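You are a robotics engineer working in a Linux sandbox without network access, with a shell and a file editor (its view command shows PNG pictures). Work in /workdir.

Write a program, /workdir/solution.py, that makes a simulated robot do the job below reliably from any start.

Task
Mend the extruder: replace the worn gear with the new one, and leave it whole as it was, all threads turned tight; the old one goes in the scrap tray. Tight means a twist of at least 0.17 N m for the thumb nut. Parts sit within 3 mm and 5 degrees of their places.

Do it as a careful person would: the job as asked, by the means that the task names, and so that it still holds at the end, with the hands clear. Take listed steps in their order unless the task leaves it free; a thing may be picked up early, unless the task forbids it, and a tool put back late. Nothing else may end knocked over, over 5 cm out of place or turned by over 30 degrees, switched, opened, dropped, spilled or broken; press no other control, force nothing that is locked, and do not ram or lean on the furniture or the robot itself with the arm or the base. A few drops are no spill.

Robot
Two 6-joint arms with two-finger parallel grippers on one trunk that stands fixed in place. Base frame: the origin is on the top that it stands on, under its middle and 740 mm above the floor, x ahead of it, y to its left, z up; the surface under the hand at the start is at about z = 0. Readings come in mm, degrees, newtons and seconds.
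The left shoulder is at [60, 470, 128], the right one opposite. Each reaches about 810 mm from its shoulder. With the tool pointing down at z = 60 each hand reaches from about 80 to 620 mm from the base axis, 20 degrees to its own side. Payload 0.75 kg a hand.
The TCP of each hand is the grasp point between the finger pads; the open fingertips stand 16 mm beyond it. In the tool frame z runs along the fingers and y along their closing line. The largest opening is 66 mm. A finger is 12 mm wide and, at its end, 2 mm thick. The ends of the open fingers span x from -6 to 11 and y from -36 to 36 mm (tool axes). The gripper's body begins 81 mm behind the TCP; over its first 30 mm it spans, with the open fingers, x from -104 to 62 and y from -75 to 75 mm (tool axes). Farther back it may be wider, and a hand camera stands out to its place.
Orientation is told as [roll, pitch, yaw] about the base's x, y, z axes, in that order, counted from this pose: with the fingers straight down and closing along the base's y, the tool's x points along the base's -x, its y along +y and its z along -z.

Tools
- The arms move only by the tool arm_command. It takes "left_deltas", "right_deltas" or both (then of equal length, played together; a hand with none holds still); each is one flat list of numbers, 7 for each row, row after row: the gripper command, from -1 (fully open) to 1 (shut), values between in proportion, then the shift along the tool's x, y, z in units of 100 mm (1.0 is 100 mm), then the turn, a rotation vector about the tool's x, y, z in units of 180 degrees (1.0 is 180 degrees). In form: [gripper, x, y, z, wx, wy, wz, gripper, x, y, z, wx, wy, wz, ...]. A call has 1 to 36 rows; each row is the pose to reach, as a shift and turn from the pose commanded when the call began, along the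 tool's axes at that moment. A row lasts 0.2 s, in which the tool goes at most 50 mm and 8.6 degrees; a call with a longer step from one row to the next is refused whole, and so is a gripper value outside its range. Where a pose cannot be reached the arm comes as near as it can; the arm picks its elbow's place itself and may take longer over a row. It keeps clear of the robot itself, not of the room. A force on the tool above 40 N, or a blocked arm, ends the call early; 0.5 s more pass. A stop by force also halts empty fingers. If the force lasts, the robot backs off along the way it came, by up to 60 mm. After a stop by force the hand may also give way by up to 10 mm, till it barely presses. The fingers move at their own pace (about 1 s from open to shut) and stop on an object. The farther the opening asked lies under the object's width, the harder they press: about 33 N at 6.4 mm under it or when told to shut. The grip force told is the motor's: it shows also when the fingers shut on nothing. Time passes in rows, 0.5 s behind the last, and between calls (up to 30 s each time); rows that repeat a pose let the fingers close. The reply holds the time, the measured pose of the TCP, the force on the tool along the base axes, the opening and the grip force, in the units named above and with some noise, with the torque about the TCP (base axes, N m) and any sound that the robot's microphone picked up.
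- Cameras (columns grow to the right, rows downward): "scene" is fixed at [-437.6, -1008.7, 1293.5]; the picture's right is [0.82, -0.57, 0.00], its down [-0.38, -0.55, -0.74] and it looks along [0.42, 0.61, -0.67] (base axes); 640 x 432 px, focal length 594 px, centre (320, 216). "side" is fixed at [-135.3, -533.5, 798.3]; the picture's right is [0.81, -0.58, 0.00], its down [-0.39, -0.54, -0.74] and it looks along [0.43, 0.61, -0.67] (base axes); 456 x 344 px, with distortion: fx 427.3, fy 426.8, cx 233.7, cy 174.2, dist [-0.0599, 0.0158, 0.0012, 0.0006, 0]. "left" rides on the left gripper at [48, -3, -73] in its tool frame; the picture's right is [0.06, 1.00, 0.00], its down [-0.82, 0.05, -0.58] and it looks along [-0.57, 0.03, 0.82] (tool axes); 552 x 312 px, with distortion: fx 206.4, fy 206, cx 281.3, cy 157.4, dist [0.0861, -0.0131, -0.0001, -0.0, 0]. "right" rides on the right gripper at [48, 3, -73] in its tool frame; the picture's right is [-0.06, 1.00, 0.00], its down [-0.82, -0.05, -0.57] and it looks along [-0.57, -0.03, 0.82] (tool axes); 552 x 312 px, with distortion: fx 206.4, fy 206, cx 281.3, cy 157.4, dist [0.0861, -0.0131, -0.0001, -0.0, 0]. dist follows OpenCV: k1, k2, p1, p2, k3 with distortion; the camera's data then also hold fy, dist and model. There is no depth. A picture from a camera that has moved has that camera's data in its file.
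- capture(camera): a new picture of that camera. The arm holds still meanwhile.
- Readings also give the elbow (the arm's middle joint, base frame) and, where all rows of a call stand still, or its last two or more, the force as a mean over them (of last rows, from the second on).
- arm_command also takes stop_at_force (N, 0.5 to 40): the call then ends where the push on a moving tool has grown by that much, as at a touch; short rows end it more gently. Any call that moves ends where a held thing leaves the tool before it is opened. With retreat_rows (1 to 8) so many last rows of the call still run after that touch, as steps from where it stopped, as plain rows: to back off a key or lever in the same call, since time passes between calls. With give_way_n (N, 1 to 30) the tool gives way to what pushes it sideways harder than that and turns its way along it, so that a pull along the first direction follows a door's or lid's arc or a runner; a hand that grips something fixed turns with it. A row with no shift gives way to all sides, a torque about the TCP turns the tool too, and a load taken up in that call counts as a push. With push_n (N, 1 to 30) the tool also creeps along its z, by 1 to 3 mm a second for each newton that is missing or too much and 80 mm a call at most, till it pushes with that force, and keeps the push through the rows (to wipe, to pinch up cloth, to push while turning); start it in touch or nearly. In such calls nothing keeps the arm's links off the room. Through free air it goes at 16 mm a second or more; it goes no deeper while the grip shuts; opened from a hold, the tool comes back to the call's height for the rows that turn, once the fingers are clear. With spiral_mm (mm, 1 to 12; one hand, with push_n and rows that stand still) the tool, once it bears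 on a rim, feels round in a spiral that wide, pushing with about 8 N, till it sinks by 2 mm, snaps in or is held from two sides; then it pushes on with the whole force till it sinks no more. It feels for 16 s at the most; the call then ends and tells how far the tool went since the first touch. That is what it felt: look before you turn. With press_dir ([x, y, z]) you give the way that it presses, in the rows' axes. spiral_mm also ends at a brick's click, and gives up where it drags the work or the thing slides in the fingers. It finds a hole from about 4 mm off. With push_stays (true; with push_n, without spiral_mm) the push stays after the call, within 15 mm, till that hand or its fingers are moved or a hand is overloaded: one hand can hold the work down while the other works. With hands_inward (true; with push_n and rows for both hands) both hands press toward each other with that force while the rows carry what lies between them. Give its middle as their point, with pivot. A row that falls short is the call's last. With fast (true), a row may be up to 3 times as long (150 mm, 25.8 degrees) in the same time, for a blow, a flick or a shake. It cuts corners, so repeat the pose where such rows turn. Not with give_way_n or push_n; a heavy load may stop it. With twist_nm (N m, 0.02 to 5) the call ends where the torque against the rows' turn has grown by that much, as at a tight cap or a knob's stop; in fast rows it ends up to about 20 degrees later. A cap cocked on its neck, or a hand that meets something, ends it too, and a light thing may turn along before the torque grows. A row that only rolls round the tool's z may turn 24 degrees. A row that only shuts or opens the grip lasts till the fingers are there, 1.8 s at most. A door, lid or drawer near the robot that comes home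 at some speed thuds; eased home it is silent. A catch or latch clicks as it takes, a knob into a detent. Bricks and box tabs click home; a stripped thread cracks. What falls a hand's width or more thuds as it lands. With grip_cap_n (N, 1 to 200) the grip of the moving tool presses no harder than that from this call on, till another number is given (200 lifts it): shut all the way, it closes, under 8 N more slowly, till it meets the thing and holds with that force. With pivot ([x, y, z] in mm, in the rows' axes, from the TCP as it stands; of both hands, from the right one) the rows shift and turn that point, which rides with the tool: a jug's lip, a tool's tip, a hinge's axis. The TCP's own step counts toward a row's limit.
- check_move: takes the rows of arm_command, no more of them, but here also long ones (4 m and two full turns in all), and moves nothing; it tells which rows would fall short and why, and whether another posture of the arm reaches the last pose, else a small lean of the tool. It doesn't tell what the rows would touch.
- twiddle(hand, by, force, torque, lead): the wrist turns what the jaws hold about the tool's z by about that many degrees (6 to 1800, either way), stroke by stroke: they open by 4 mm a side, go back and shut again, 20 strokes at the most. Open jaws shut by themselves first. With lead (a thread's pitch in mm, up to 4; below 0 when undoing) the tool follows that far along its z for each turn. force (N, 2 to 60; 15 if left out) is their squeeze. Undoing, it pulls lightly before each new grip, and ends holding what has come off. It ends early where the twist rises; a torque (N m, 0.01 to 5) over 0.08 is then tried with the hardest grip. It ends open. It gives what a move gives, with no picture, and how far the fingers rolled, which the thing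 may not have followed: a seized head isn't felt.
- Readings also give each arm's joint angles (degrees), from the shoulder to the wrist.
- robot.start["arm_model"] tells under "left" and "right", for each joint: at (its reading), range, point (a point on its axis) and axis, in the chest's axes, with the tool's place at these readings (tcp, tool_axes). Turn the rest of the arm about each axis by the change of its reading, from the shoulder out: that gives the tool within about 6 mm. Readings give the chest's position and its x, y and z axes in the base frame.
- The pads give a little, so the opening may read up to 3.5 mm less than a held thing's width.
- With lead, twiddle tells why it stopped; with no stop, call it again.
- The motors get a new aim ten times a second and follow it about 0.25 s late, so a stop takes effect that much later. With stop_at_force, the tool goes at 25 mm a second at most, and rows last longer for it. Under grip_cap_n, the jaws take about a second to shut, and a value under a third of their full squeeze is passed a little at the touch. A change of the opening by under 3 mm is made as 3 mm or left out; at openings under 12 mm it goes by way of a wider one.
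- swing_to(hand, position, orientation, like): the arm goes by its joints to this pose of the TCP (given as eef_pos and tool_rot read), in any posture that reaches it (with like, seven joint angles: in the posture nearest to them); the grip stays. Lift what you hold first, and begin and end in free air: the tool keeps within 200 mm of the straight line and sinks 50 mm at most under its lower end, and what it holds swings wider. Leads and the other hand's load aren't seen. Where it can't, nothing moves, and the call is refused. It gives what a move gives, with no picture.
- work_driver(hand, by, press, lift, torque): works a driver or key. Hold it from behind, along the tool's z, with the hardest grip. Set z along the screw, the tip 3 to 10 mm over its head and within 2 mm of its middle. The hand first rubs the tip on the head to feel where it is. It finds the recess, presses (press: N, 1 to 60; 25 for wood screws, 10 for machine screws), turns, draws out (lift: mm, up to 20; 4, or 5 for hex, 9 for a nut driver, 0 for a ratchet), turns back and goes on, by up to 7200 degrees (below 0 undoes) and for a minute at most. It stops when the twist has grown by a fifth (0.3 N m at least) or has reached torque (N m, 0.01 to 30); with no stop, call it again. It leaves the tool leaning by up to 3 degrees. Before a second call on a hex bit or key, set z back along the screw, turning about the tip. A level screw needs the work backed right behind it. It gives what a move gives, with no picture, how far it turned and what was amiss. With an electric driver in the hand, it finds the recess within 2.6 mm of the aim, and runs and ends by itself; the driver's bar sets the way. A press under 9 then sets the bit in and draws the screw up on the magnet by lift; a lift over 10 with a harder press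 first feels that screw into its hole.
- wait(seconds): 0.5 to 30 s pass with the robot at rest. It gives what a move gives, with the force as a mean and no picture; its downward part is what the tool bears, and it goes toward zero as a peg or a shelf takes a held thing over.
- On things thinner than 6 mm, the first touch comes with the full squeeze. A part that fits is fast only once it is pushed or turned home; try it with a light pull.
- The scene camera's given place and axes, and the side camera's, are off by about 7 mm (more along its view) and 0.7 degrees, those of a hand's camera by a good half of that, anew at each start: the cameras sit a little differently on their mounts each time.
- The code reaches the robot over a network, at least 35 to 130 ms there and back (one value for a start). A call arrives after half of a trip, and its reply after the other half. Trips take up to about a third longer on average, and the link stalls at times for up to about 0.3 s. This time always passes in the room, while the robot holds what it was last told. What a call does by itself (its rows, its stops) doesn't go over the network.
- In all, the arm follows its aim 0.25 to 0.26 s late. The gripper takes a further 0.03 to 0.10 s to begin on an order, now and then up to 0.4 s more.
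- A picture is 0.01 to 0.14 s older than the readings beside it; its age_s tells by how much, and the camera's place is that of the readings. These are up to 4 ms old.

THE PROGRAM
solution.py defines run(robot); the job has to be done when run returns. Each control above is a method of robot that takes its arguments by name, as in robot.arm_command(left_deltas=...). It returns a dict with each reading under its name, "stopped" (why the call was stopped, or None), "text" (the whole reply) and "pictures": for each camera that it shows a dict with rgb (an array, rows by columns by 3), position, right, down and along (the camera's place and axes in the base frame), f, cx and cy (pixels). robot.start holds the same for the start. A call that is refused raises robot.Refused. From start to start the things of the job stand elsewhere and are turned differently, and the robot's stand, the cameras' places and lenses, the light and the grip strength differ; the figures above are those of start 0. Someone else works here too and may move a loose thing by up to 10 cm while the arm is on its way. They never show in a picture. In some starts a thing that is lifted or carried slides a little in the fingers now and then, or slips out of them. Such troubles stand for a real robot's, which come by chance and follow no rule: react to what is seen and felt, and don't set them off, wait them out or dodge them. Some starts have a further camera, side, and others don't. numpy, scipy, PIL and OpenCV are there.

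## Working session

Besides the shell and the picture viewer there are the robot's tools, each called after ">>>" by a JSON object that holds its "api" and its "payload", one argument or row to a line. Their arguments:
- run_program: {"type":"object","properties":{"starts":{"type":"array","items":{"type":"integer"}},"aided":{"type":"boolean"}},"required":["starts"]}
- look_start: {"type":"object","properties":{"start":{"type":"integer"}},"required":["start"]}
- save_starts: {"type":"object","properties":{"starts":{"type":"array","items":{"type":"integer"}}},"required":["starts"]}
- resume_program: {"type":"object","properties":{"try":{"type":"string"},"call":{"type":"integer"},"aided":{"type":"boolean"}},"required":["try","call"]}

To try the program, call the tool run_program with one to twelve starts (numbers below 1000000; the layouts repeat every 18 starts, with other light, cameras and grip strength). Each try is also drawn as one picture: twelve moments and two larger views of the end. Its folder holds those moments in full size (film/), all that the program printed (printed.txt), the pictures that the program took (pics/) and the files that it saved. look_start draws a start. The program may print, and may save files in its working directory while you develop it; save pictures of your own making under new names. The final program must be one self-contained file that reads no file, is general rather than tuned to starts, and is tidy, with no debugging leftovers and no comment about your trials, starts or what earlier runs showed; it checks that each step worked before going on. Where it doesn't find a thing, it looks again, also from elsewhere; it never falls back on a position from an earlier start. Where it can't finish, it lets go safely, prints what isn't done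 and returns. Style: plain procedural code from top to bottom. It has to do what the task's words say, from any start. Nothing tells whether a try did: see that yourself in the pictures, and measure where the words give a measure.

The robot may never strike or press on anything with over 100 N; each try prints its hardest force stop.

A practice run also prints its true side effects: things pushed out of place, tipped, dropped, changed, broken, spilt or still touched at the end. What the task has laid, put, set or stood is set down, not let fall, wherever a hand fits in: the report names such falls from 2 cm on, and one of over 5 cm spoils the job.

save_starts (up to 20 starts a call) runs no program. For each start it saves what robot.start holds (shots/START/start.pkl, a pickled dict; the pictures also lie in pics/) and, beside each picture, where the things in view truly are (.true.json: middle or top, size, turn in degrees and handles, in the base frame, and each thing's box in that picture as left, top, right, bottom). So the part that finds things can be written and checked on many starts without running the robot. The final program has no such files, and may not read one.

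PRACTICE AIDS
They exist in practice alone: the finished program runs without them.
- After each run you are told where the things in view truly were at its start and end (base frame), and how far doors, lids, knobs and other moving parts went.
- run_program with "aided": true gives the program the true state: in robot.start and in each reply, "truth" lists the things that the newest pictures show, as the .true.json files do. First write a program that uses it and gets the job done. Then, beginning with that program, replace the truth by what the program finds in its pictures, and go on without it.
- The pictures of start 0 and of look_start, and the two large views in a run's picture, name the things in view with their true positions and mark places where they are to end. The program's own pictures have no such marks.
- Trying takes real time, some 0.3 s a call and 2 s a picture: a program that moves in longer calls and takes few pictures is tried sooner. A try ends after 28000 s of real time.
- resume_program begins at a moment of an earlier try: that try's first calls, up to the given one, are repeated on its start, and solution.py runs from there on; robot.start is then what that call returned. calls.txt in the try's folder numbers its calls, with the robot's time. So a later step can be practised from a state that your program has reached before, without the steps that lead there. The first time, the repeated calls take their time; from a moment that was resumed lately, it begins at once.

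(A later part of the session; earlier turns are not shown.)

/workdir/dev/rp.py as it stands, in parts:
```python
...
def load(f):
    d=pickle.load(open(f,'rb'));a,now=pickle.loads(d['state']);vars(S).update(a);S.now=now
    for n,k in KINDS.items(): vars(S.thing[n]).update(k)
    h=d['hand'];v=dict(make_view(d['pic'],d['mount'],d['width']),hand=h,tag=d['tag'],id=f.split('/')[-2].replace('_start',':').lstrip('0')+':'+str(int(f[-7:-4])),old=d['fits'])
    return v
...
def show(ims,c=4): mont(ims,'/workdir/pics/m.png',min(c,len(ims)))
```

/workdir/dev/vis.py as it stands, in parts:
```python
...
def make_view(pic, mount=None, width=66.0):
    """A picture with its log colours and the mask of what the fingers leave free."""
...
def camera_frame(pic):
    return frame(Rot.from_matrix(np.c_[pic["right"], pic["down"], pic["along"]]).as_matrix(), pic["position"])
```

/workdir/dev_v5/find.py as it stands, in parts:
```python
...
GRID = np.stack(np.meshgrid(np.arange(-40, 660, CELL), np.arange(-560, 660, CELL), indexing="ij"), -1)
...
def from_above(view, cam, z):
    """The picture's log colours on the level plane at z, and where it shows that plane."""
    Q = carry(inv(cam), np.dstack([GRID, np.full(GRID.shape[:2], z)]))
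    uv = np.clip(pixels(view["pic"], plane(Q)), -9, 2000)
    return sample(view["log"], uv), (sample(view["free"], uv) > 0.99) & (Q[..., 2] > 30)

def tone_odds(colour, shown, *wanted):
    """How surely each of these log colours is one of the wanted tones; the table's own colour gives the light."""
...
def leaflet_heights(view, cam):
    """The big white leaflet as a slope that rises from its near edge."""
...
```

```bash
cd /workdir/dev && cat > t35.py <<'EOF'
from rp import *
import json
def pics(run,start):
    out=[]
    for f in sorted(glob.glob(f'/workdir/runs/{run:03d}_start{start}/pics/*_s*.png'))[:4]:
        j=json.load(open(f[:-4]+'.json')); j['rgb']=cv2.imread(f)[...,::-1]; out.append((f.split('/')[-1],j))
    return out
if __name__=='__main__':
    ims=[]
    for n,p in pics(38,43):
        v=make_view(p);cam=camera_frame(p);col,shown=from_above(v,cam,0)
        w=tone_odds(col,shown,'white');H=leaflet_heights(v,cam)
        im=np.clip(np.exp(col)-12,0,255).astype(np.uint8)[...,::-1].copy()
        ims+= [im, np.dstack([(255*w),(255*w),np.maximum(255*w,H*.9)]).astype(np.uint8)]
    show(ims,2)
    a,_=pickle.load(open('/workdir/runs/038_start43/state_survey_.pkl','rb'));L=a['leaflet'];print([(int(GRID[0,k,1]),int(GRID[(L[:,k]>0).argmax(),0,0])) for k in range(150,400,12)])
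EOF
python3 t35.py
```

```text
[(-185, -40), (-155, -40), (-125, -40), (-95, -40), (-65, -37), (-35, 45), (-5, 175), (25, 305), (55, -40), (85, -40), (115, -40), (145, -40), (175, -40), (205, -40), (235, -40), (265, -40), (295, -40), (325, -40), (355, -40), (385, -40), (415, -40)]
```

View /workdir/pics/m.png

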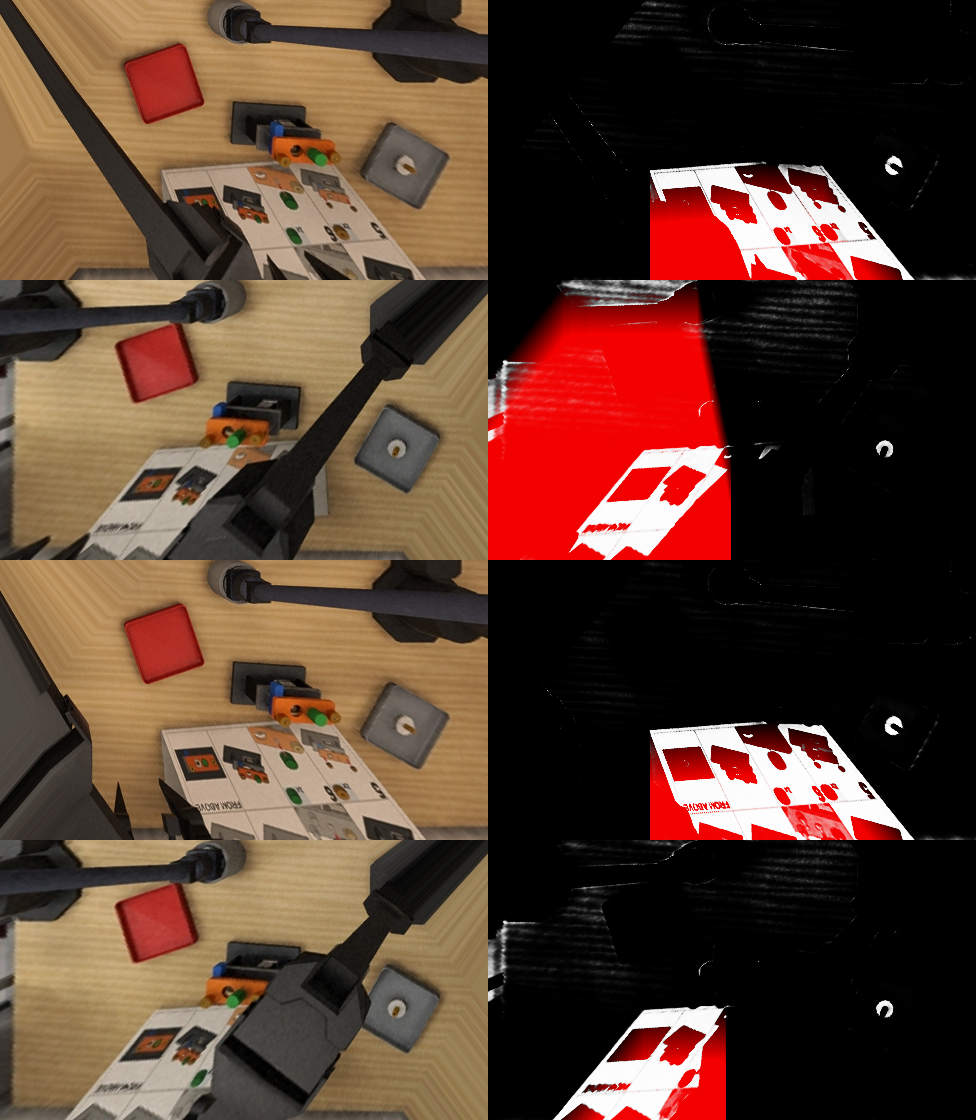

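```bash
cd /workdir; ls; ls dev; wc -l dev/*.py; cat dev/t35.py
```

```text
__pycache__
dev
dev_v2
dev_v3
dev_v4
dev_v5
final_v6.py
lay.py
pics
runs
shots
solution.py
start0
S6.pkl
arm.py
avg.py
base.py
blob.py
blob_.py
build.sh
bundle.py
cases.py
dbg.py
drift.py
e14.pkl
ed.py
f25.sh
final.py
find.py
fing.pkl
fing.py
fing2.py
hooks.py
job.py
kin.py
ld.py
lib4.py
lying.py
mont.py
old
p1.pkl
parts.py
plot.py
rect.py
reg.py
rp.py
seg.sh
show.py
summ.sh
t1.py
t10.py
t11.py
t12.py
t13.py
t14.py
t15.py
t16.py
t17.py
t18.py
t19.py
t2.py
t20.py
t21.py
t22.py
t23.py
t24.py
t25.py
t26.py
t27.py
t28.py
t29.py
t3.py
t30.py
t31.py
t32.py
t33.py
t34.py
t35.py
t4.py
t5.py
t6.py
t7.py
t8.py
t9.py
vis.py
world.py
x1.py
x10.py
x11.py
x12.py
x13.py
x14.py
x2.py
x3.py
x4.py
x5.py
x6.py
x7.py
x8.py
x9.py
   151 dev/arm.py
    17 dev/avg.py
    30 dev/base.py
     5 dev/blob.py
     2 dev/blob_.py
    36 dev/bundle.py
    35 dev/cases.py
    32 dev/dbg.py
    11 dev/drift.py
     7 dev/ed.py
    29 dev/final.py
    63 dev/find.py
    22 dev/fing.py
    70 dev/fing2.py
    32 dev/hooks.py
   733 dev/job.py
    31 dev/kin.py
    12 dev/ld.py
    45 dev/lib4.py
   109 dev/lying.py
    22 dev/mont.py
    61 dev/parts.py
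    15 dev/plot.py
    10 dev/rect.py
    20 dev/reg.py
    21 dev/rp.py
    11 dev/show.py
    15 dev/t1.py
    15 dev/t10.py
    14 dev/t11.py
     8 dev/t12.py
     9 dev/t13.py
    20 dev/t14.py
    20 dev/t15.py
    20 dev/t16.py
    16 dev/t17.py
     5 dev/t18.py
    20 dev/t19.py
    21 dev/t2.py
    20 dev/t20.py
    19 dev/t21.py
     3 dev/t22.py
    12 dev/t23.py
    20 dev/t24.py
    22 dev/t25.py
    16 dev/t26.py
    16 dev/t27.py
    10 dev/t28.py
    12 dev/t29.py
    16 dev/t3.py
    16 dev/t30.py
    11 dev/t31.py
    10 dev/t32.py
    13 dev/t33.py
     5 dev/t34.py
    16 dev/t35.py
    16 dev/t4.py
    10 dev/t5.py
     5 dev/t6.py
    25 dev/t7.py
    19 dev/t8.py
    20 dev/t9.py
   328 dev/vis.py
   240 dev/world.py
    28 dev/x1.py
    26 dev/x10.py
    28 dev/x11.py
     4 dev/x12.py
    14 dev/x13.py
    21 dev/x14.py
    69 dev/x2.py
    28 dev/x3.py
    65 dev/x4.py
    41 dev/x5.py
     5 dev/x6.py
     8 dev/x7.py
    36 dev/x8.py
    37 dev/x9.py
  3125 total
from rp import *
import json
def pics(run,start):
    out=[]
    for f in sorted(glob.glob(f'/workdir/runs/{run:03d}_start{start}/pics/*_s*.png'))[:4]:
        j=json.load(open(f[:-4]+'.json')); j['rgb']=cv2.imread(f)[...,::-1]; out.append((f.split('/')[-1],j))
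    return out
if __name__=='__main__':
    ims=[]
    for n,p in pics(38,43):
        v=make_view(p);cam=camera_frame(p);col,shown=from_above(v,cam,0)
        w=tone_odds(col,shown,'white');H=leaflet_heights(v,cam)
        im=np.clip(np.exp(col)-12,0,255).astype(np.uint8)[...,::-1].copy()
        ims+= [im, np.dstack([(255*w),(255*w),np.maximum(255*w,H*.9)]).astype(np.uint8)]
    show(ims,2)
    a,_=pickle.load(open('/workdir/runs/038_start43/state_survey_.pkl','rb'));L=a['leaflet'];print([(int(GRID[0,k,1]),int(GRID[(L[:,k]>0).argmax(),0,0])) for k in range(150,400,12)])
```

```bash
cd /workdir; cat dev/job.py
```

```text
# ---------------------------------------------------------------- room for the hands

SHOULDER = {"left": np.array([60.0, 470.0]), "right": np.array([60.0, -470.0])}
REACH = 550.0  # from the shoulder, with the tool pointing down
SAFE = 132.0  # a height at which the fingertips clear the extruder
PAD = 3.0  # from the tool's axis to the middle of the fingertips
LEAN = 38.0  # the most that the tool may lean near the table

def other(hand):
    return "left" if hand == "right" else "right"

def stretch(hand, T):
    return np.linalg.norm(T[..., :2, 3] - SHOULDER[hand], axis=-1)

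def nearest(T):
    return min(SIDE, key=lambda hand: stretch(hand, T))

def hand_for(T):
    """The hand that does most of the work, unless that place is far for it and nearer for the other."""
    main = nearest(pose("extruder"))
    return main if stretch(main, T) < 530 else nearest(T)

def wrist(hand, T):
    """How far the wrist is rolled from its middle when the tool points down."""
    out = T[..., :2, 3] - SHOULDER[hand]
    angle = np.arctan2(-T[..., 1, 0], -T[..., 0, 0]) - np.arctan2(out[..., 1], out[..., 0])
    return (np.degrees(angle) + 180) % 360 - 180

def heights(skip, fixtures=True):
    """How high things stand over each cell of the table. The fixtures are the leaflet and the robot."""
    H = S.leaflet * fixtures
    for place, radius, height in (((0, 0), 50, 70), ((0, 0), 32, 900), (SHOULDER["left"], 115, 300),
                                  (SHOULDER["right"], 115, 300)):
        H = np.maximum(H, fixtures * height * (np.linalg.norm(GRID - place, axis=2) < radius))
    for name, thing in S.thing.items():
        if name not in skip and thing.state in ("loose", "fitted", "perched"):
            T = pose(name)
            xy = (GRID - T[:2, 3]) @ T[:2, :2]
            for s in thing.shape:
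                H = np.maximum(H, (T[2, 3] + s["z"][1]) * inside(s, xy))
    return H.astype(np.float32)

def widened(H, mm):
    size = 2 * int(round(mm / CELL)) + 1
    return cv2.dilate(H, cv2.getStructuringElement(cv2.MORPH_ELLIPSE, (size, size)))

def hand_points(opening):
    """Points on the fingers, the camera and the underside of the gripper's body."""
    box = lambda x0, x1, y, up: [(a, b, TIP - up) for a in np.linspace(x0, x1, int((x1 - x0) / 12) + 2)
                                 for b in np.linspace(-y, y, int(y / 6) + 2)]
    points = box(-104, 62, 75, 97) + box(-104, 62, 75, 130) + box(30, 65, 25, 76) + box(-50, 50, 50, 220)
    for up in (0, 15, 30, 45, 60, 80):
        points += box(-3 - 0.4 * up, 10 + 0.2 * up, opening / 2 + 3 + 0.5 * up, up)
    return np.array(points)

def underside(name):
    rim = np.vstack([outline(s, np.array([0, 0, 500.0]), 8)[0] for s in S.thing[name].shape]) * [1, 1, 0]
    return np.vstack([rim, rim / 2])

def placed(poses, points):
    return np.einsum("nij,kj->nki", poses[:, :3, :3], points) + poses[:, None, :3, 3]

def room(poses, points, H):
    """For each pose of the tool, by how many mm its points clear all that stands."""
    P, clear = placed(poses, points), np.zeros(len(poses))
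    for margin in (4, 9, 15, 22, 30):
        wide = widened(H, margin)[cell(P[..., :2])]
        clear[((wide == 0) | (P[..., 2] > wide + min(margin, 12))).all(1)] = margin
    return clear

def jaws_round(hand, name):
    return min(max(S.thing[name].opening, width(hand) + 13), 66)

def lean_of(hold):
    """By how much the tool leans, about its closing line, when the held part is upright."""
    return np.degrees(np.arctan2(hold[0, 2], -hold[2, 2]))

def free_spot(hand, name, shared):
    """A pose on the table for the held part, as near upright as can be; a shared one is in reach of both hands."""
    part = S.thing[name]
    base = inv(part.hold)
    if part.makeshift:
        lean = lean_of(part.hold)
        lean -= 180 * np.sign(lean) * (abs(lean) > LEAN + part.makeshift + 1)
        base = frame(DOWN) @ frame(spin([0, np.clip(lean, -LEAN, LEAN), 0]))
    base = frame(spin([0, 0, -heading(base)]) @ base[:3, :3])
    base = raised(base, -bottom(name, base @ part.hold))
    xy = GRID[::5, ::5].reshape(-1, 2)
    xy = xy[(xy[:, 0] > 95) & (np.abs(np.linalg.norm(xy - SHOULDER[hand], axis=1) - 370) < REACH - 370)]
    tools = np.array([flat(0, 0, 0, yaw) @ base for yaw in range(0, 360, 30)])[None].repeat(len(xy), 0)
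    tools[..., :2, 3] = xy[:, None]
    tools = tools.reshape(-1, 4, 4)
    both = stretch(other(hand), tools) < REACH
    cost = np.linalg.norm(tools[:, :2, 3] - home(name)[:2, 3], axis=1) + 0.4 * np.abs(wrist(hand, tools))
    cost += 2 * np.maximum(stretch(hand, tools) - 470, 0) + 3 * np.maximum(170 - np.hypot(*tools[:, :2, 3].T), 0)
    cost += 1000 * (np.abs(wrist(hand, tools)) > 140)
    cost += 1000 * ~both + 2 * np.maximum(stretch(other(hand), tools) - 500, 0) if shared else 120 * both
    order = np.argsort(cost)[:6000]
    points = np.vstack([hand_points(jaws_round(hand, name)), carry(part.hold, underside(name))])
    clear = room(tools[order], points, heights([name]))
    for k in order[np.argsort(cost[order] + 15 * (30 - clear) + 2000 * (clear == 0))]:
        if reachable(hand, tools[k]) and reachable(hand, raised(tools[k], 60)):
            log('   spot', name, tools[k][:2, 3], 'wrist', wrist(hand, tools[k]), 'clear', clear[order == k], 'cost', cost[k])
            return tools[k] @ part.hold
    raise Again(f"there is no place to set the {name} down")

def grip(name, yaw):
    """The tool's pose on a part. The thin cover is taken deeper where there is room under it."""
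    part = S.thing[name]
    tip = -3.5 if name == "cover" and part.state != "loose" else part.tip
    return pose(name) @ upright(0, 0, tip, yaw) @ flat(-PAD if part.period else 0, 0, 0)

def grip_yaw(hand, name):
    """The best yaw of the tool on a part. One that can't be taken from straight above counts as askew from now on."""
    part = S.thing[name]
    yaws = np.array(part.yaws if part.period or part.state != "loose" else range(0, 360, 15))
    tools = np.array([grip(name, yaw) for yaw in yaws])
    cost = np.abs(wrist(hand, tools)) + 1000 * (np.abs(wrist(hand, tools)) > 165)
    if part.state != "loose":
        return yaws[cost.argmin()]
    cost += 10 * (30 - room(tools, hand_points(part.opening), heights([name, tray_under(pose(name))])))
    cost += np.abs(wrist(hand, home(name) @ inv(pose(name)) @ tools)) if part.period else 0
    cost += 100 * ~np.isin(yaws, part.yaws) if name == "knob" else 0
    for k in np.argsort(cost):
        if reachable(hand, tools[k]):
            return yaws[k]
    part.state, part.lie = "askew", inv(pose("extruder")) @ pose(name)
    raise Again(f"the {name} can't be taken from above")

# ---------------------------------------------------------------- moving about and looking

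def travel(hand, T):
    """Go to a pose over all that stands. A held part is carried no higher than it must."""
    name, A = held_by(hand), tool(hand)
    g = gap(A, T)
    if np.hypot(*g[:2]) < 10 and abs(g[5]) < 15:
        return move(hand, T, 12)
    g[5] = (heading(T) - heading(A) + 180) % 360 - 180
    g[5] += 360 * round((wrist(hand, T) - wrist(hand, A) - g[5]) / 360)
    t = np.linspace(0, 1, int(max(np.hypot(*g[:2]) / 5, abs(g[5]) / 4)) + 2)
    lean_from, lean_to = (flat(0, 0, 0, -heading(B)) @ frame(B[:3, :3]) for B in (A, T))
    swung = gap(lean_from, lean_to)
    at = lambda k: flat(*(A[:3, 3] + k * g[:3]), heading(A) + k * g[5]) @ part_way(lean_from, swung, k)
    path = np.array([at(k) for k in t])
    points = hand_points(width(hand))
    if name:
        points = np.vstack([points, carry(S.thing[name].hold, underside(name))])
    P = placed(path, points)
    under = np.clip(widened(heights([name]), 16)[cell(P[..., :2])], 18, 220)
    z = path[:, 2, 3] + (under + 20 - P[..., 2]).max(1)
    z = z if name else np.maximum(z, np.maximum(path[:, 2, 3], SAFE + TIP))
    rise(hand, z[0] - 8)
    z[0], z[-1] = max(z[0], tool(hand)[2, 3]), max(z[-1], T[2, 3])
    z = (z - 12 * np.abs(np.arange(len(z))[:, None] - np.arange(len(z)))).max(1)
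    rise(hand, z[0] - 14)
    steps = np.hypot(np.hypot(*g[:2]) * t[1], np.diff(z)) / (12 if name else 30)
    rows = np.r_[0, np.cumsum(np.maximum(steps, abs(g[5]) * t[1] / 7.5))]
    ks = np.r_[np.interp(np.linspace(0, rows[-1], int(rows[-1]) + 2), rows, t), 1]
    play(hand, [aim_for(hand, raised(at(k), np.interp(k, t, z) - at(k)[2, 3])) for k in ks])
    if z[-1] > T[2, 3] + 3:
        move(hand, T, 12 if name else 18)

def rest(hand):
    T = upright(250, 330 * SIDE[hand], 250, 0)
    if np.linalg.norm(gap(tool(hand), T)[:3]) > 30:
        travel(hand, T)

def hover(hand, xy, tip_z, yaw, back):
    """Look at a place from some mm behind it, or from as near as reach and room allow."""
    rest(other(hand))
    out = xy - back * spin([0, 0, yaw])[:2, 0] - SHOULDER[hand]
    far = np.clip(np.linalg.norm(out), 190, np.sqrt(595 ** 2 - (max(tip_z, SAFE) + 88) ** 2))
    tools = np.array([upright(*(SHOULDER[hand] + unit(out) * k), tip_z, yaw) for k in np.arange(far, 180, -20)])
    tools[:, 0, 3] = np.maximum(tools[:, 0, 3], 130)
    clear = np.minimum(room(tools, hand_points(66), heights([])), 22)
    T = raised(tools[clear.argmax()], 0 if clear.any() else max(SAFE - tip_z, 0))
    travel(hand, T @ flat(0, 0, 0, wrist(hand, T) - np.clip(wrist(hand, T), -160, 160)))
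    return look(hand)

def fixed_views(pictures):
    return [(make_view(pictures[name]), camera_frame(pictures[name])) for name in S.fixed]

def overview():
    """Fresh pictures from the fixed cameras, with the arms out of the way."""
    for hand in SIDE:
        rest(hand)
    return fixed_views({name: S.robot.capture(camera=name)["pictures"][name] for name in S.fixed})

def views_for(hand, name):
    """Hand pictures that may show a thing: where it was, where the fixed cameras suggest, then all over."""
    back = 20 if name == "extruder" else 65 if "tray" in name else 35
    if S.thing[name].state != "unseen":
        xy = pose(name)[:2, 3]
        yaw = yaw_of(pose(name)) + 90 if name == "extruder" else 0
        yaw += 180 * (abs(wrist(hand, upright(*xy, 0, yaw))) > 140)
        for turn in (0, 80, -80, 180):
            yield hover(hand, xy, 175, yaw + turn, back)
    found, visited = [item for view, cam in overview() for item in guesses(view, cam, name)], []
    for score, T in sorted(found, key=lambda item: -item[0]):
        if score > 0.2 and len(visited) < 3 and all(np.linalg.norm(gap(T, A)[:2]) > 50 for A in visited):
            visited.append(T)
            yield hover(hand_for(T), T[:2, 3], 150, 0, back)
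    for hand, side in SIDE.items():
        for x, y in ((250, 330), (220, 180), (220, 30)):
            for yaw in (0, -90, 90):
                yield hover(hand, np.array([x, y * side]), 200, yaw, 0)

def size_up(name, sights, place):
    """Look from three sides at a patch that may be a fallen part. Tells whether it is."""
    part, hand = S.thing[name], hand_for(flat(*place))
    for turn in (90, -90, 0):
        towards = pose("extruder")[:2, 3] - place[:2]
        tip_z = max(place[2] + 45, widened(heights([], False), 70)[cell(place[:2])] + 15)
        view = hover(hand, place[:2], tip_z, np.degrees(np.arctan2(towards[1], towards[0])) + turn, 25)
        observe(view, "extruder")
        sights.append(evidence(view, name))
        place = likeliest_place(sights, name)[1]
    share, T = how_it_lies(sights[1:], name, place)
    log('   lies', share, T[:3, 3], 'tilt', np.degrees(np.arccos(T[2, 2])))
    if share < 0.5:
        return False
    floor, play = TRAY_FLOOR if tray_under(T) else 0.0, inv(home(name)) @ T
    lay(name, T, 4, 3, floor)
    if T[2, 2] > 0.98 and np.hypot(*play[:2, 3]) < 3 and -3 < play[2, 3] < part.entry:
        part.state, part.play = "perched", flat(0, 0, max(play[2, 3], 0))
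    elif T[2, 2] < 0.98 or abs(T[2, 3] - floor) > 4.5 or stretch(nearest(T), T) > 575 or not observe(view, name):
        part.state, part.lie = "askew", inv(pose("extruder")) @ T
    return True

def find(hand, name):
    """Make sure by a hand's camera where a thing stands, searching farther and farther afield."""
    thing, tried = S.thing[name], []
    for view in views_for(hand, name):
        if thing.state == "lost":
            observe(view, "extruder")
            if gauge(view, name, np.arange(0, thing.entry + 3, 4)):
                return
            thing.state, sight = "lost", evidence(view, name)
            score, place = likeliest_place([sight], name, tried)
            log('   patch', score, place)
            if score > 0.15:
                tried.append(place)
                if size_up(name, [sight], place):
                    return
            if score > 0.15 or name in ("knob", "nut A", "nut B"):
                continue
        if thing.seen_by and observe(view, name) or search(view, name):
            return
    if name in BODIES:
        thing.state, thing.seen_by = "lost", set()
    raise Again(f"the {name} is nowhere to be seen")

def make_sure(name):
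    """Find the extruder and this thing again if there is reason to doubt their places. Right a part that is askew."""
    for n in ("extruder", name):
        thing = S.thing[n]
        for _ in range(4):
            if thing.state == "askew":
                pick_up(n)
                if passable(n, thing.hold):
                    turn_over(n)
            if thing.state in SIDE and thing.makeshift:
                lower(thing.state, n, free_spot(thing.state, n, False))
                thing.state = "lost"
            if thing.state in ("unseen", "lost", "loose") and not thing.seen_by:
                for hand in SIDE:
                    if not held_by(hand) and thing.state == "lost":
                        open_to(hand, min(width(hand) + 25, 66))
                find(hand_for(pose(n)), n)
        if thing.state == "askew":
            raise Again(f"the {n} doesn't come to lie upright")

def get_to_know(hand, name):
    """Each arm has errors of its own, so a thing that only the other hand has seen gets a look from afar."""
    if hand not in S.thing[name].seen_by:
        find(hand, name)

def survey():
    """Find the extruder and the trays roughly, then the extruder well."""
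    S.fixed = [name for name in ("scene", "side") if name in S.robot.start["pictures"]]
    for hand in SIDE:
        rise(hand, 235, 25)
    views = overview() + fixed_views(S.robot.start["pictures"])
    for name in ("extruder", "scrap tray", "spares tray"):
        score, T = max((item for view, cam in views for item in guesses(view, cam, name)), key=lambda item: item[0])
        log('   rough', name, score, T[:2, 3], yaw_of(T))
        if score > 0.25:
            lay(name, T, 20, 6)
    make_sure("extruder")
    hand = hand_for(pose("extruder"))
    for turn in (45, 90):
        view = hover(hand, pose("extruder")[:2, 3], SAFE, yaw_of(pose("extruder")) + turn, 0)
        confirm(view, "extruder")
    slopes_seen = []
    for view, cam in views:
        score, T = min(guesses(view, cam, "extruder")[:2], key=lambda item: abs(gap(item[1], pose("extruder"))[5]))
< truncated lines 297-399 >
... 150 - LEAN))
    P = placed(grips, [(a, b * opening / 2, TIP - up) for a in (-2, 9) for b in (-1, 1) for up in range(0, 30, 3)])
    for s in BODIES[name]["slabs"]:
        fit &= ~(inside(s, P[..., :2]) & (P[..., 2] > s["z"][0]) & (P[..., 2] < s["z"][1])).any(1)
    grips, points, H = grips[fit], hand_points(opening), heights([name, tray_under(T)])
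    P = placed(T @ grips, points)
    free = (P[..., 2] > np.maximum(widened(H, 3)[cell(P[..., :2])] - 1.5, min(bottom(name, T), 4)) + 0.5).all(1)
    return zip(grips[free], cost[fit][free] - np.minimum(room(T @ grips[free], points, H), 15))

def passable(name, hold):
    """Whether a part that is held so is upside down, with its first hold free for the other hand."""
    return hold[2, 2] > 0.85 and carry(hold, BODIES[name]["holds"][0][:3])[0] < -35

def makeshift_grip(name):
    """The hand, its pose and the hold that best let a part that lies askew be righted, or else moved into the open."""
    T = pose(name)
    bother = lambda hand, G: 0.1 * abs(wrist(hand, T @ G)) + 25 * (hand != hand_for(T)) - 80 * passable(name, inv(G))
    options = [(cost + bother(hand, G), hand, G, hold)
               for hold in BODIES[name]["holds"] for G, cost in ways_to_take(name, *hold) for hand in SIDE]
    for _, hand, G, hold in sorted(options, key=lambda option: option[0]):
        if all(reachable(hand, T @ G @ flat(0, 0, -back)) for back in (0, 60)):
            log('   makeshift', hand, hold[:4], 'lean', lean_of(inv(G)), 'slant', np.degrees(np.arccos(-(T @ G)[2, 2] * .9999)))
            return hand, G, hold[3], hold[5]
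    raise Again(f"the {name} lies where it can't be taken")

def pick_up(name):
    """Take a part that lies askew in whatever way it can be taken."""
    part = S.thing[name]
    try:
        for hand in SIDE:
            rest(hand)
        hand, G, across, part.makeshift = makeshift_grip(name)
        get_to_know(hand, "extruder")
        S.arm[hand].grip = 1 - min(across + 17, 66) / 33
        travel(hand, pose(name) @ G @ flat(0, 0, -60))
        for back in (25, 3):
            _, share, T = climb([evidence(snap(hand), name)], name, pose(name), (4, 2, 1, 0.5), level=True)
            log('   refit', share, gap(pose(name), T)[:2])
            if np.linalg.norm(gap(pose(name), T)) > 15:
                raise Again(f"the {name} is not where it was")
            T = T if share > 0.4 else pose(name)
            part.lie = inv(pose("extruder")) @ T
            move(hand, T @ G @ flat(0, 0, -back), 8)
        settle(hand, T @ G, 1, 1.5, 4)
        log('   miss', gap(tool(hand), T @ G)); snap(hand)
        shut_on(hand, name, across)
    except Again:
        lose(name)
        raise
    part.state, part.hold = hand, inv(G)
    if np.linalg.norm(off_home(name)) < 30:
        draw_off(hand, name)
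    shift(hand, 30, 4)

def swing(hand, degrees):
    """Swing the tool about the wrist."""
    T = tool(hand) @ flat(0, 0, -200)
    for part in np.linspace(0, degrees, 16)[1:].reshape(3, 5):
        play(hand, [aim_for(hand, T @ frame(spin([0, a, 0])) @ flat(0, 0, 200)) for a in part])

def turn_over(name):
    """Pass a part that is held upside down to the other hand, which takes it from its upper side."""
    part, raised_hands = S.thing[name], []
    giver, taker, (*end, across, _, _) = part.state, other(part.state), BODIES[name]["holds"][0]
    get_to_know(taker, "extruder")
    rest(taker)
    try:
        for hand in (giver, taker):
            point = (250, 20 * SIDE[hand], 290) if hand == giver else carry(pose(name), end)
            T = flat(*point, -90 * SIDE[hand]) @ frame(DOWN) @ frame(spin([0, -70, 0])) @ flat(-PAD, 0, 11 - TIP)
            travel(hand, T @ flat(0, 0, -240 if hand == taker else -200) @ frame(spin([0, 70, 0])) @ flat(0, 0, 200))
            raised_hands.append(hand)
            swing(hand, -70)
        open_to(taker, 66)
        move(taker, T @ flat(0, 0, -40), 10)
        snap(taker)
        move(taker, T, 8)
        settle(taker, T, 2, 2, 3)
        snap(taker)
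        shut_on(taker, name, across)
        part.state, part.hold = taker, inv(tool(taker)) @ pose(name)
        open_to(giver, 66)
    finally:
        for hand in sorted(raised_hands, key=lambda hand: hand == part.state):
            move(hand, tool(hand) @ flat(0, 0, -40), 10)
            swing(hand, np.degrees(np.arccos(-tool(hand)[2, 2])))
    rest(giver)

def lower(hand, name, T):
    """Lower the held part till it touches, let go and draw back."""
    part, floor = S.thing[name], bottom(name, T)
    over = lambda: min(bottom(name, pose(name)), tips(hand)[2]) - floor
    travel(hand, raised(T @ inv(part.hold), 38))
    observe_held(look(hand), name)
    move(hand, raised(T @ inv(part.hold), 18), 10)
    settle(hand, raised(T @ inv(part.hold), 8), 2.5, 2, 4)
    for _ in range(4):
        shift(hand, -over() - 10, 3, stop_at_force=3)
        if over() < 2:
            break
    log('   down', pose(name)[:3, 3], over())
    lay(name, pose(name), 2, 3, floor)
    open_to(hand, jaws_round(hand, name))
    rise(hand, tool(hand)[2, 3] + 50, 8)

def set_down(hand, name, T):
    lower(hand, name, T)
    observe(look(hand), name)
    make_sure(name)

def fetch(hand, name):
    """Get a part into this hand, by way of the other and the table if it is out of reach."""
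    part = S.thing[name]
    if part.state not in SIDE:
        take(hand if stretch(hand, pose(name)) < REACH else nearest(pose(name)), name)
    if part.state == other(hand):
        set_down(other(hand), name, free_spot(other(hand), name, True))
        take(hand, name)

# ---------------------------------------------------------------- the thumb nuts

STROKE, STROKE_RISE = 270.0, 0.6  # one roll of the wrist, and how far it moves a nut along its stud
THREAD = 5.2  # how far a nut rises till it is free
TIGHT, TIGHT_ENOUGH = 0.295, 0.23  # as read: the wrist's own friction is in them

def grip_nut(hand, name, roll_to):
    """Open, wind the wrist back, see how high the nut stands and shut on it squarely. Tells that height."""
    part = S.thing[name]
    open_to(hand, part.opening)
    roll(hand, wrist(hand, tool(hand)) - roll_to)
    view = look(hand)
    confirm(view, "extruder")
    gauge(view, name, [part.play[2, 3]])
    height = float(np.clip(part.play[2, 3], 0, THREAD + 1))
    part.play = flat(0, 0, height)
    settle(hand, home(name) @ upright(0, 0, max(height + 1.5, 4), heading(inv(home(name)) @ tool(hand))), 0.8, 1, 5)
    shut_on(hand, name, part.width)
    loosen(S.thing["extruder"].slots, [0.7, 0.7, 0.5])
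    return height

def unscrew(hand, name):
    part = S.thing[name]
    reach_for(hand, name)
    counted = part.play[2, 3]
    for _ in range(18):
        height = grip_nut(hand, name, -STROKE / 2)
        roll(hand, -STROKE, STROKE_RISE)
        counted += STROKE_RISE
        part.play = flat(0, 0, min(height + STROKE_RISE, THREAD))
        if counted > THREAD + 0.7 and height > THREAD - 1.6:
            part.play = flat(0, 0, THREAD)
            return lift(hand, name)
    raise Again(f"the {name} doesn't come loose")

def twist_home(hand, name):
    """Turn a seated nut on by small steps, each grip on another part of its knurl. Tells the torque that it bore."""
    best, before = 0.0, pose("extruder")
    for k in range(8):
        grip_nut(hand, name, STROKE / 2 - 13 * k)
        felt = []
        while len(felt) < 5 and best < TIGHT:
            roll(hand, 3.5)
            felt.append(S.robot.wait(seconds=1.0)[hand + "_moment"][2])
            best = max(best, sum(felt[-2:]) / 2)
        log('   felt', felt)
        if not 0.11 < best < TIGHT or abs(gap(before, pose("extruder"))[5]) > 6:
            break
    return best

def tighten(hand, name):
    """Run a nut that sits on its stud down, then turn it till it resists well above what is asked."""
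    part = S.thing[name]
    for _ in range(16):
        height = grip_nut(hand, name, STROKE / 2)
        part.play = flat(0, 0, max(height - STROKE_RISE, 0))
        snug = roll(hand, STROKE, -STROKE_RISE, 22 if height > 1.6 else 9, twist_nm=0.15)["stopped"]
        if snug and twist_home(hand, name) > TIGHT_ENOUGH:
            return open_to(hand, part.opening)
    raise Again(f"the {name} doesn't get tight")

# ---------------------------------------------------------------- fitting parts

def off_home(name):
    return carry(inv(home(name)), pose(name)[:3, 3])

def tooth_phase(view, name):
    """Where the teeth of the held gear lie, in degrees of its own frame."""
    angles = np.radians(np.arange(0, 360, 1.0))
    rim = np.c_[22.6 * np.cos(angles), 22.6 * np.sin(angles), np.full(360, 8.0)]
    uv = pixels(view["pic"], plane(carry(inv(camera(view["hand"])) @ pose(name), rim)))[None]
    light, shown = sample(view["log"], uv)[0].mean(1), sample(view["free"], uv)[0] > 0.99
    light = light - gaussian_filter1d(light, 5, mode="wrap")
    wave = (light * np.exp(30j * angles))[shown].sum()
    log('   phase', np.degrees(np.angle(wave)) / 30, abs(wave) / np.abs(light[shown]).sum())
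    return np.degrees(np.angle(wave)) / 30

def feel_down(hand, name, goal):
    """Lower the held part in small steps. Tells whether it got onto all its pins."""
    stalls = 0
    while off_home(name)[2] > S.thing[name].deep and stalls < 4:
        height = off_home(name)[2]
        coax(hand, goal(height - 1.5))
        stalls = stalls + 1 if off_home(name)[2] > height - 0.3 else 0
        log('   at', off_home(name))
    return stalls < 4

def insert(hand, name):
    """Bring the held part over its pins, down to its seat, and let go."""
    part, turn = S.thing[name], 0.0
    goal = lambda height: raised(home(name), height) @ flat(0, 0, 0, turn) @ inv(part.hold)
    if not part.period:
        yaw = min(part.yaws, key=lambda a: abs(wrist(hand, home(name) @ upright(0, 0, 0, a))))
        turn = yaw - heading(inv(part.hold))
    rest(other(hand))
    travel(hand, goal(part.entry + 22))
    view = look(hand)
    confirm(view, "extruder")
    if name == "new gear":
        turn += (6 - tooth_phase(view, name) - turn + 6) % 12 - 6
    settle(hand, goal(part.entry + 7), 1, 1.5, 5)
    confirm(look(hand), "extruder")
    settle(hand, goal(part.entry + 2), 0.5, 0.8, 8)
    confirm(look(hand), "extruder")
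    on_stud = lambda: "nut" in name and off_home(name)[2] < 9
    if not feel_down(hand, name, goal) and not on_stud():
        log('   stalled', off_home(name)); snap(hand)
        if name == "new gear" and off_home(name)[2] < 11:
            wiggle = (2, 4, 6, 4, 2, 0, -2, -4, -6, -4, -2, 0)
            play(hand, [S.arm[hand].aim @ flat(0, 0, 0, a) for a in wiggle], push_n=2)
        else:
            press(hand, 6, spiral_mm=3)
    for newtons in (20, 25) if name == "knob" else (2,) if "nut" in name else (4, 8):
        if not on_stud() and (off_home(name)[2] > 1.5 or newtons in (4, 20)):
            press(hand, newtons)
    loosen(S.thing["extruder"].slots, [1, 1, 1])
    log('   seat', off_home(name))
    if off_home(name)[2] > 2.5 and not on_stud():
        draw_off(hand, name)
        raise Again(f"the {name} doesn't go down to its seat")
    let_go(hand, name, "perched")
    if "nut" in name:
        part.play = flat(0, 0, THREAD)

def inspect(hand, name):
    """Look whether a part that was let go sits in its place."""
    part = S.thing[name]
    rise(hand, SAFE + TIP - 8, 8)
    open_to(hand, 66)
    view = look(hand)
    confirm(view, "extruder")
    if not gauge(view, name, [0]) and not gauge(view, name, np.arange(0, part.entry + 3, 4)):
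        lose(name)
        raise Again(f"the {name} is not to be seen in its place")
    if part.play[2, 3] > 2 or np.abs(turn_of(part.play)).max() > 3.5:
        raise Again(f"the {name} doesn't sit right")
    part.state, part.play = "fitted", flat(*part.play[:2, 3], 0) if part.period else np.eye(4)

# ---------------------------------------------------------------- the job

def take_off(name):
    part = S.thing[name]
    make_sure(name)
    if part.state in ("fitted", "perched"):
        (unscrew if "nut" in name else take)(hand_for(home(name)), name)
    if part.state in SIDE:
        set_down(part.state, name, free_spot(part.state, name, False))

def scrap(name):
    part, hand = S.thing[name], nearest(pose("scrap tray"))
    make_sure(name)
    get_to_know(hand, "scrap tray")
    fetch(hand, name)
    set_down(hand, name, flat(*pose("scrap tray")[:2, 3], TRAY_FLOOR, -heading(inv(part.hold))))
    if tray_under(pose(name)) != "scrap tray":
        raise Again(f"the {name} is not in the scrap tray")

def put_on(name):
    part, hand = S.thing[name], hand_for(home(name))
    make_sure(name)
    get_to_know(hand, "extruder")
    if part.state == "perched" and "nut" in name:
        reach_for(hand, name)
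    elif part.state != "perched" or part.play[2, 3] > 2 or np.abs(turn_of(part.play)).max() > 3.5:
        fetch(hand, name)
        insert(hand, name)
    elif np.linalg.norm(gap(tool(hand), home(name))[:2]) > 30:
        hover(hand, home(name)[:2, 3], SAFE, yaw_of(home(name)) + 90, 0)
    if "nut" in name:
        tighten(hand, name)
    inspect(hand, name)

def clear_hands():
    for hand in SIDE:
        if held_by(hand):
            set_down(hand, held_by(hand), free_spot(hand, held_by(hand), False))
        rest(hand)

def let_go_below():
    """The last resort: lower what a hand holds onto whatever is under it, open and draw back."""
    for hand in SIDE:
        if held_by(hand):
            shift(hand, -tips(hand)[2], 4, stop_at_force=10)
            lose(held_by(hand))
            open_to(hand, min(width(hand) + 13, 66))
        rise(hand, SAFE + TIP)

def attempt(step, *what):
    """Try a step till it works. Tells what went wrong last if it never does."""
    for _ in range(8):
        try:
            for hand in SIDE:
                if S.arm[hand].grip > 0.99 and not held_by(hand):
                    open_to(hand, width(hand) + 12)
            step(*what)
            checkpoint((step.__name__ + "_" + "".join(what)).replace(" ", ""))
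            return None
        except (Again, S.robot.Refused, np.linalg.LinAlgError) as error:
            trouble = str(error)
            log('!!', trouble)
            checkpoint(f"again_{int(S.now['time'])}")
    return trouble

def run(robot):
    begin(robot)
    plan = [("find the extruder and the trays", survey)]
    plan += [(f"take the {name} off", take_off, name) for name in ("knob", "nut A", "nut B", "cover", "lever")]
    plan += [("put the worn gear in the scrap tray", scrap, "worn gear")]
    plan += [(f"fit the {name}", put_on, name) for name in ("new gear", "lever", "cover", "nut A", "nut B", "knob")]
    for k, (_, *step) in enumerate(plan):
        trouble = attempt(*step)
        if trouble:
            print(f"Stopped because {trouble}. Not done:", ", ".join(words for words, *_ in plan[k:]))
            break
    if attempt(clear_hands) and attempt(let_go_below):
        print("Not done: the hands are not clear")
```

```bash
cd /workdir; sed -n 278,400p dev/job.py
```

```text
def survey():
    """Find the extruder and the trays roughly, then the extruder well."""
    S.fixed = [name for name in ("scene", "side") if name in S.robot.start["pictures"]]
    for hand in SIDE:
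        rise(hand, 235, 25)
    views = overview() + fixed_views(S.robot.start["pictures"])
    for name in ("extruder", "scrap tray", "spares tray"):
        score, T = max((item for view, cam in views for item in guesses(view, cam, name)), key=lambda item: item[0])
        log('   rough', name, score, T[:2, 3], yaw_of(T))
        if score > 0.25:
            lay(name, T, 20, 6)
    make_sure("extruder")
    hand = hand_for(pose("extruder"))
    for turn in (45, 90):
        view = hover(hand, pose("extruder")[:2, 3], SAFE, yaw_of(pose("extruder")) + turn, 0)
        confirm(view, "extruder")
    slopes_seen = []
    for view, cam in views:
        score, T = min(guesses(view, cam, "extruder")[:2], key=lambda item: abs(gap(item[1], pose("extruder"))[5]))
        error = gap(T, pose("extruder"))[:2]
        if score > 0.25 and np.linalg.norm(error) < 80:
            slopes_seen.append(leaflet_heights(view, frame(p=[*error, 0]) @ cam))
    S.leaflet = max(slopes_seen, key=np.sum, default=S.leaflet)
    for name in ("scrap tray", "spares tray"):
        make_sure(name)
    lay("new gear", pose("spares tray"), 25, 5, TRAY_FLOOR)

# ---------------------------------------------------------------- taking and setting down

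def confirm(view, name, surely=False):
    """Give the step up if a picture shows that a thing is no longer in its place."""
    if held_by(view["hand"]):
        observe_held(view, held_by(view["hand"]))
    seen = observe(view, name)
    if seen is False or surely and not seen:
        S.thing[name].seen_by.clear()
        raise Again(f"the {name} is not where it was")

def reach_for(hand, name):
    """Bring the open fingers round a part, looking on the way."""
    part = S.thing[name]
    subject, part.makeshift = name if part.state == "loose" else "extruder", 0
    over = part.entry + 12 if subject == "extruder" else part.shape[-1]["z"][1] - part.tip + 18
    rest(other(hand))
    get_to_know(hand, subject)
    yaw = grip_yaw(hand, name)
    S.arm[hand].grip = 1 - part.opening / 33
    travel(hand, raised(grip(name, yaw), over + (20 if subject == "extruder" else 45)))
    confirm(look(hand), subject, True)
    move(hand, raised(grip(name, yaw), over), 10)
    confirm(look(hand), subject)
    settle(hand, raised(grip(name, yaw), over - 5), 1.5, 3)
    confirm(look(hand), subject)
    shift(hand, gap(tool(hand), grip(name, yaw))[2] + 3)
    confirm(look(hand), subject)
    settle(hand, grip(name, yaw), 0.8, 0.7)
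    miss = gap(tool(hand), grip(name, yaw))
    if np.abs(miss[:2]).max() > 2.5 or not -2.5 < miss[2] < 4:
        S.thing[subject].seen_by.clear()
        raise Again(f"the fingers can't get round the {name}")

def shut_on(hand, name, across):
    part, opening = S.thing[name], width(hand)
    ease(hand)
    open_to(hand, 0)
    if abs(width(hand) - across) > (4 if part.makeshift else 2.5):
        open_to(hand, opening)
        if part.state not in SIDE:
            lose(name)
        raise Again(f"the fingers didn't shut on the {name} as they should")
    part.across = width(hand)

def lift(hand, name):
    """Draw the gripped part straight up, off the table or its pins."""
    part, start = S.thing[name], tool(hand)[2, 3]
    hold = inv(tool(hand)) @ pose(name)
    square = round(heading(inv(hold)) / 90) * 90 if part.period else heading(inv(hold))
    pinned, part.state = part.state != "loose", hand
    part.gripped = part.hold = frame(upright(0, 0, 0, square)[:3, :3].T, hold[:3, 3] * [1, 0, 1])
    if pinned:
        loosen(S.thing["extruder"].slots, [1, 1, 1])
        draw_off(hand, name)
    rise(hand, max(start + 18, tool(hand)[2, 3] + 6), 5)
    observe_held(look(hand), name)

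def draw_off(hand, name):
    """Raise the held part till it is off its pins, but let go rather than lift the extruder by it."""
    part = S.thing[name]
    for _ in range(8):
        missing = part.entry + 3 - off_home(name)[2]
        if missing < 0:
            return
        shift(hand, min(missing + 3, 6 if "nut" in name else 15), 2.5)
        if S.now[hand + "_wrist_force"][2] < (-11.5 if "nut" in name else -15):
            break
    move(hand, tool(hand), 5)
    let_go(hand, name, "perched")
    raise Again(f"the {name} doesn't come off")

def let_go(hand, name, state):
    """Open the fingers on a part that sits on its pins."""
    part = S.thing[name]
    part.play = flat(0, 0, max(off_home(name)[2], 0))
    part.state = state
    open_to(hand, jaws_round(hand, name))

def take(hand, name):
    reach_for(hand, name)
    shut_on(hand, name, S.thing[name].width)
    lift(hand, name)

def ways_to_take(name, x, y, z, across, yaws, tilt):
    """Poses of the tool on one hold of a part that lies askew, in the part's frame, and what speaks against each."""
    T, opening = pose(name), min(across + 17, 66)
    ways = [(yaw, lean, depth) for yaw in yaws for lean in range(-180, 180, 10) for depth in (0, 2, 4, 7)]
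    grips = np.array([flat(x, y, z, yaw) @ frame(DOWN) @ frame(spin([0, lean, 0])) @ frame(p=[-PAD, 0, depth - TIP])
                      for yaw, lean, depth in ways])
    _, lean, depth = np.abs(ways).T
    slant = np.degrees(np.arccos(np.clip(-(T @ grips)[:, 2, 2], -1, 1)))
    cost = np.where(lean > LEAN + tilt, 400 - lean, np.maximum(lean - LEAN, 0)) + 0.3 * slant + 0.1 * lean - 3 * depth
    cost += 0.3 * np.hypot(x, y)
    fit = (slant < LEAN + 8) & ((lean <= LEAN + tilt) | (lean > 150 - LEAN))
    P = placed(grips, [(a, b * opening / 2, TIP - up) for a in (-2, 9) for b in (-1, 1) for up in range(0, 30, 3)])
```

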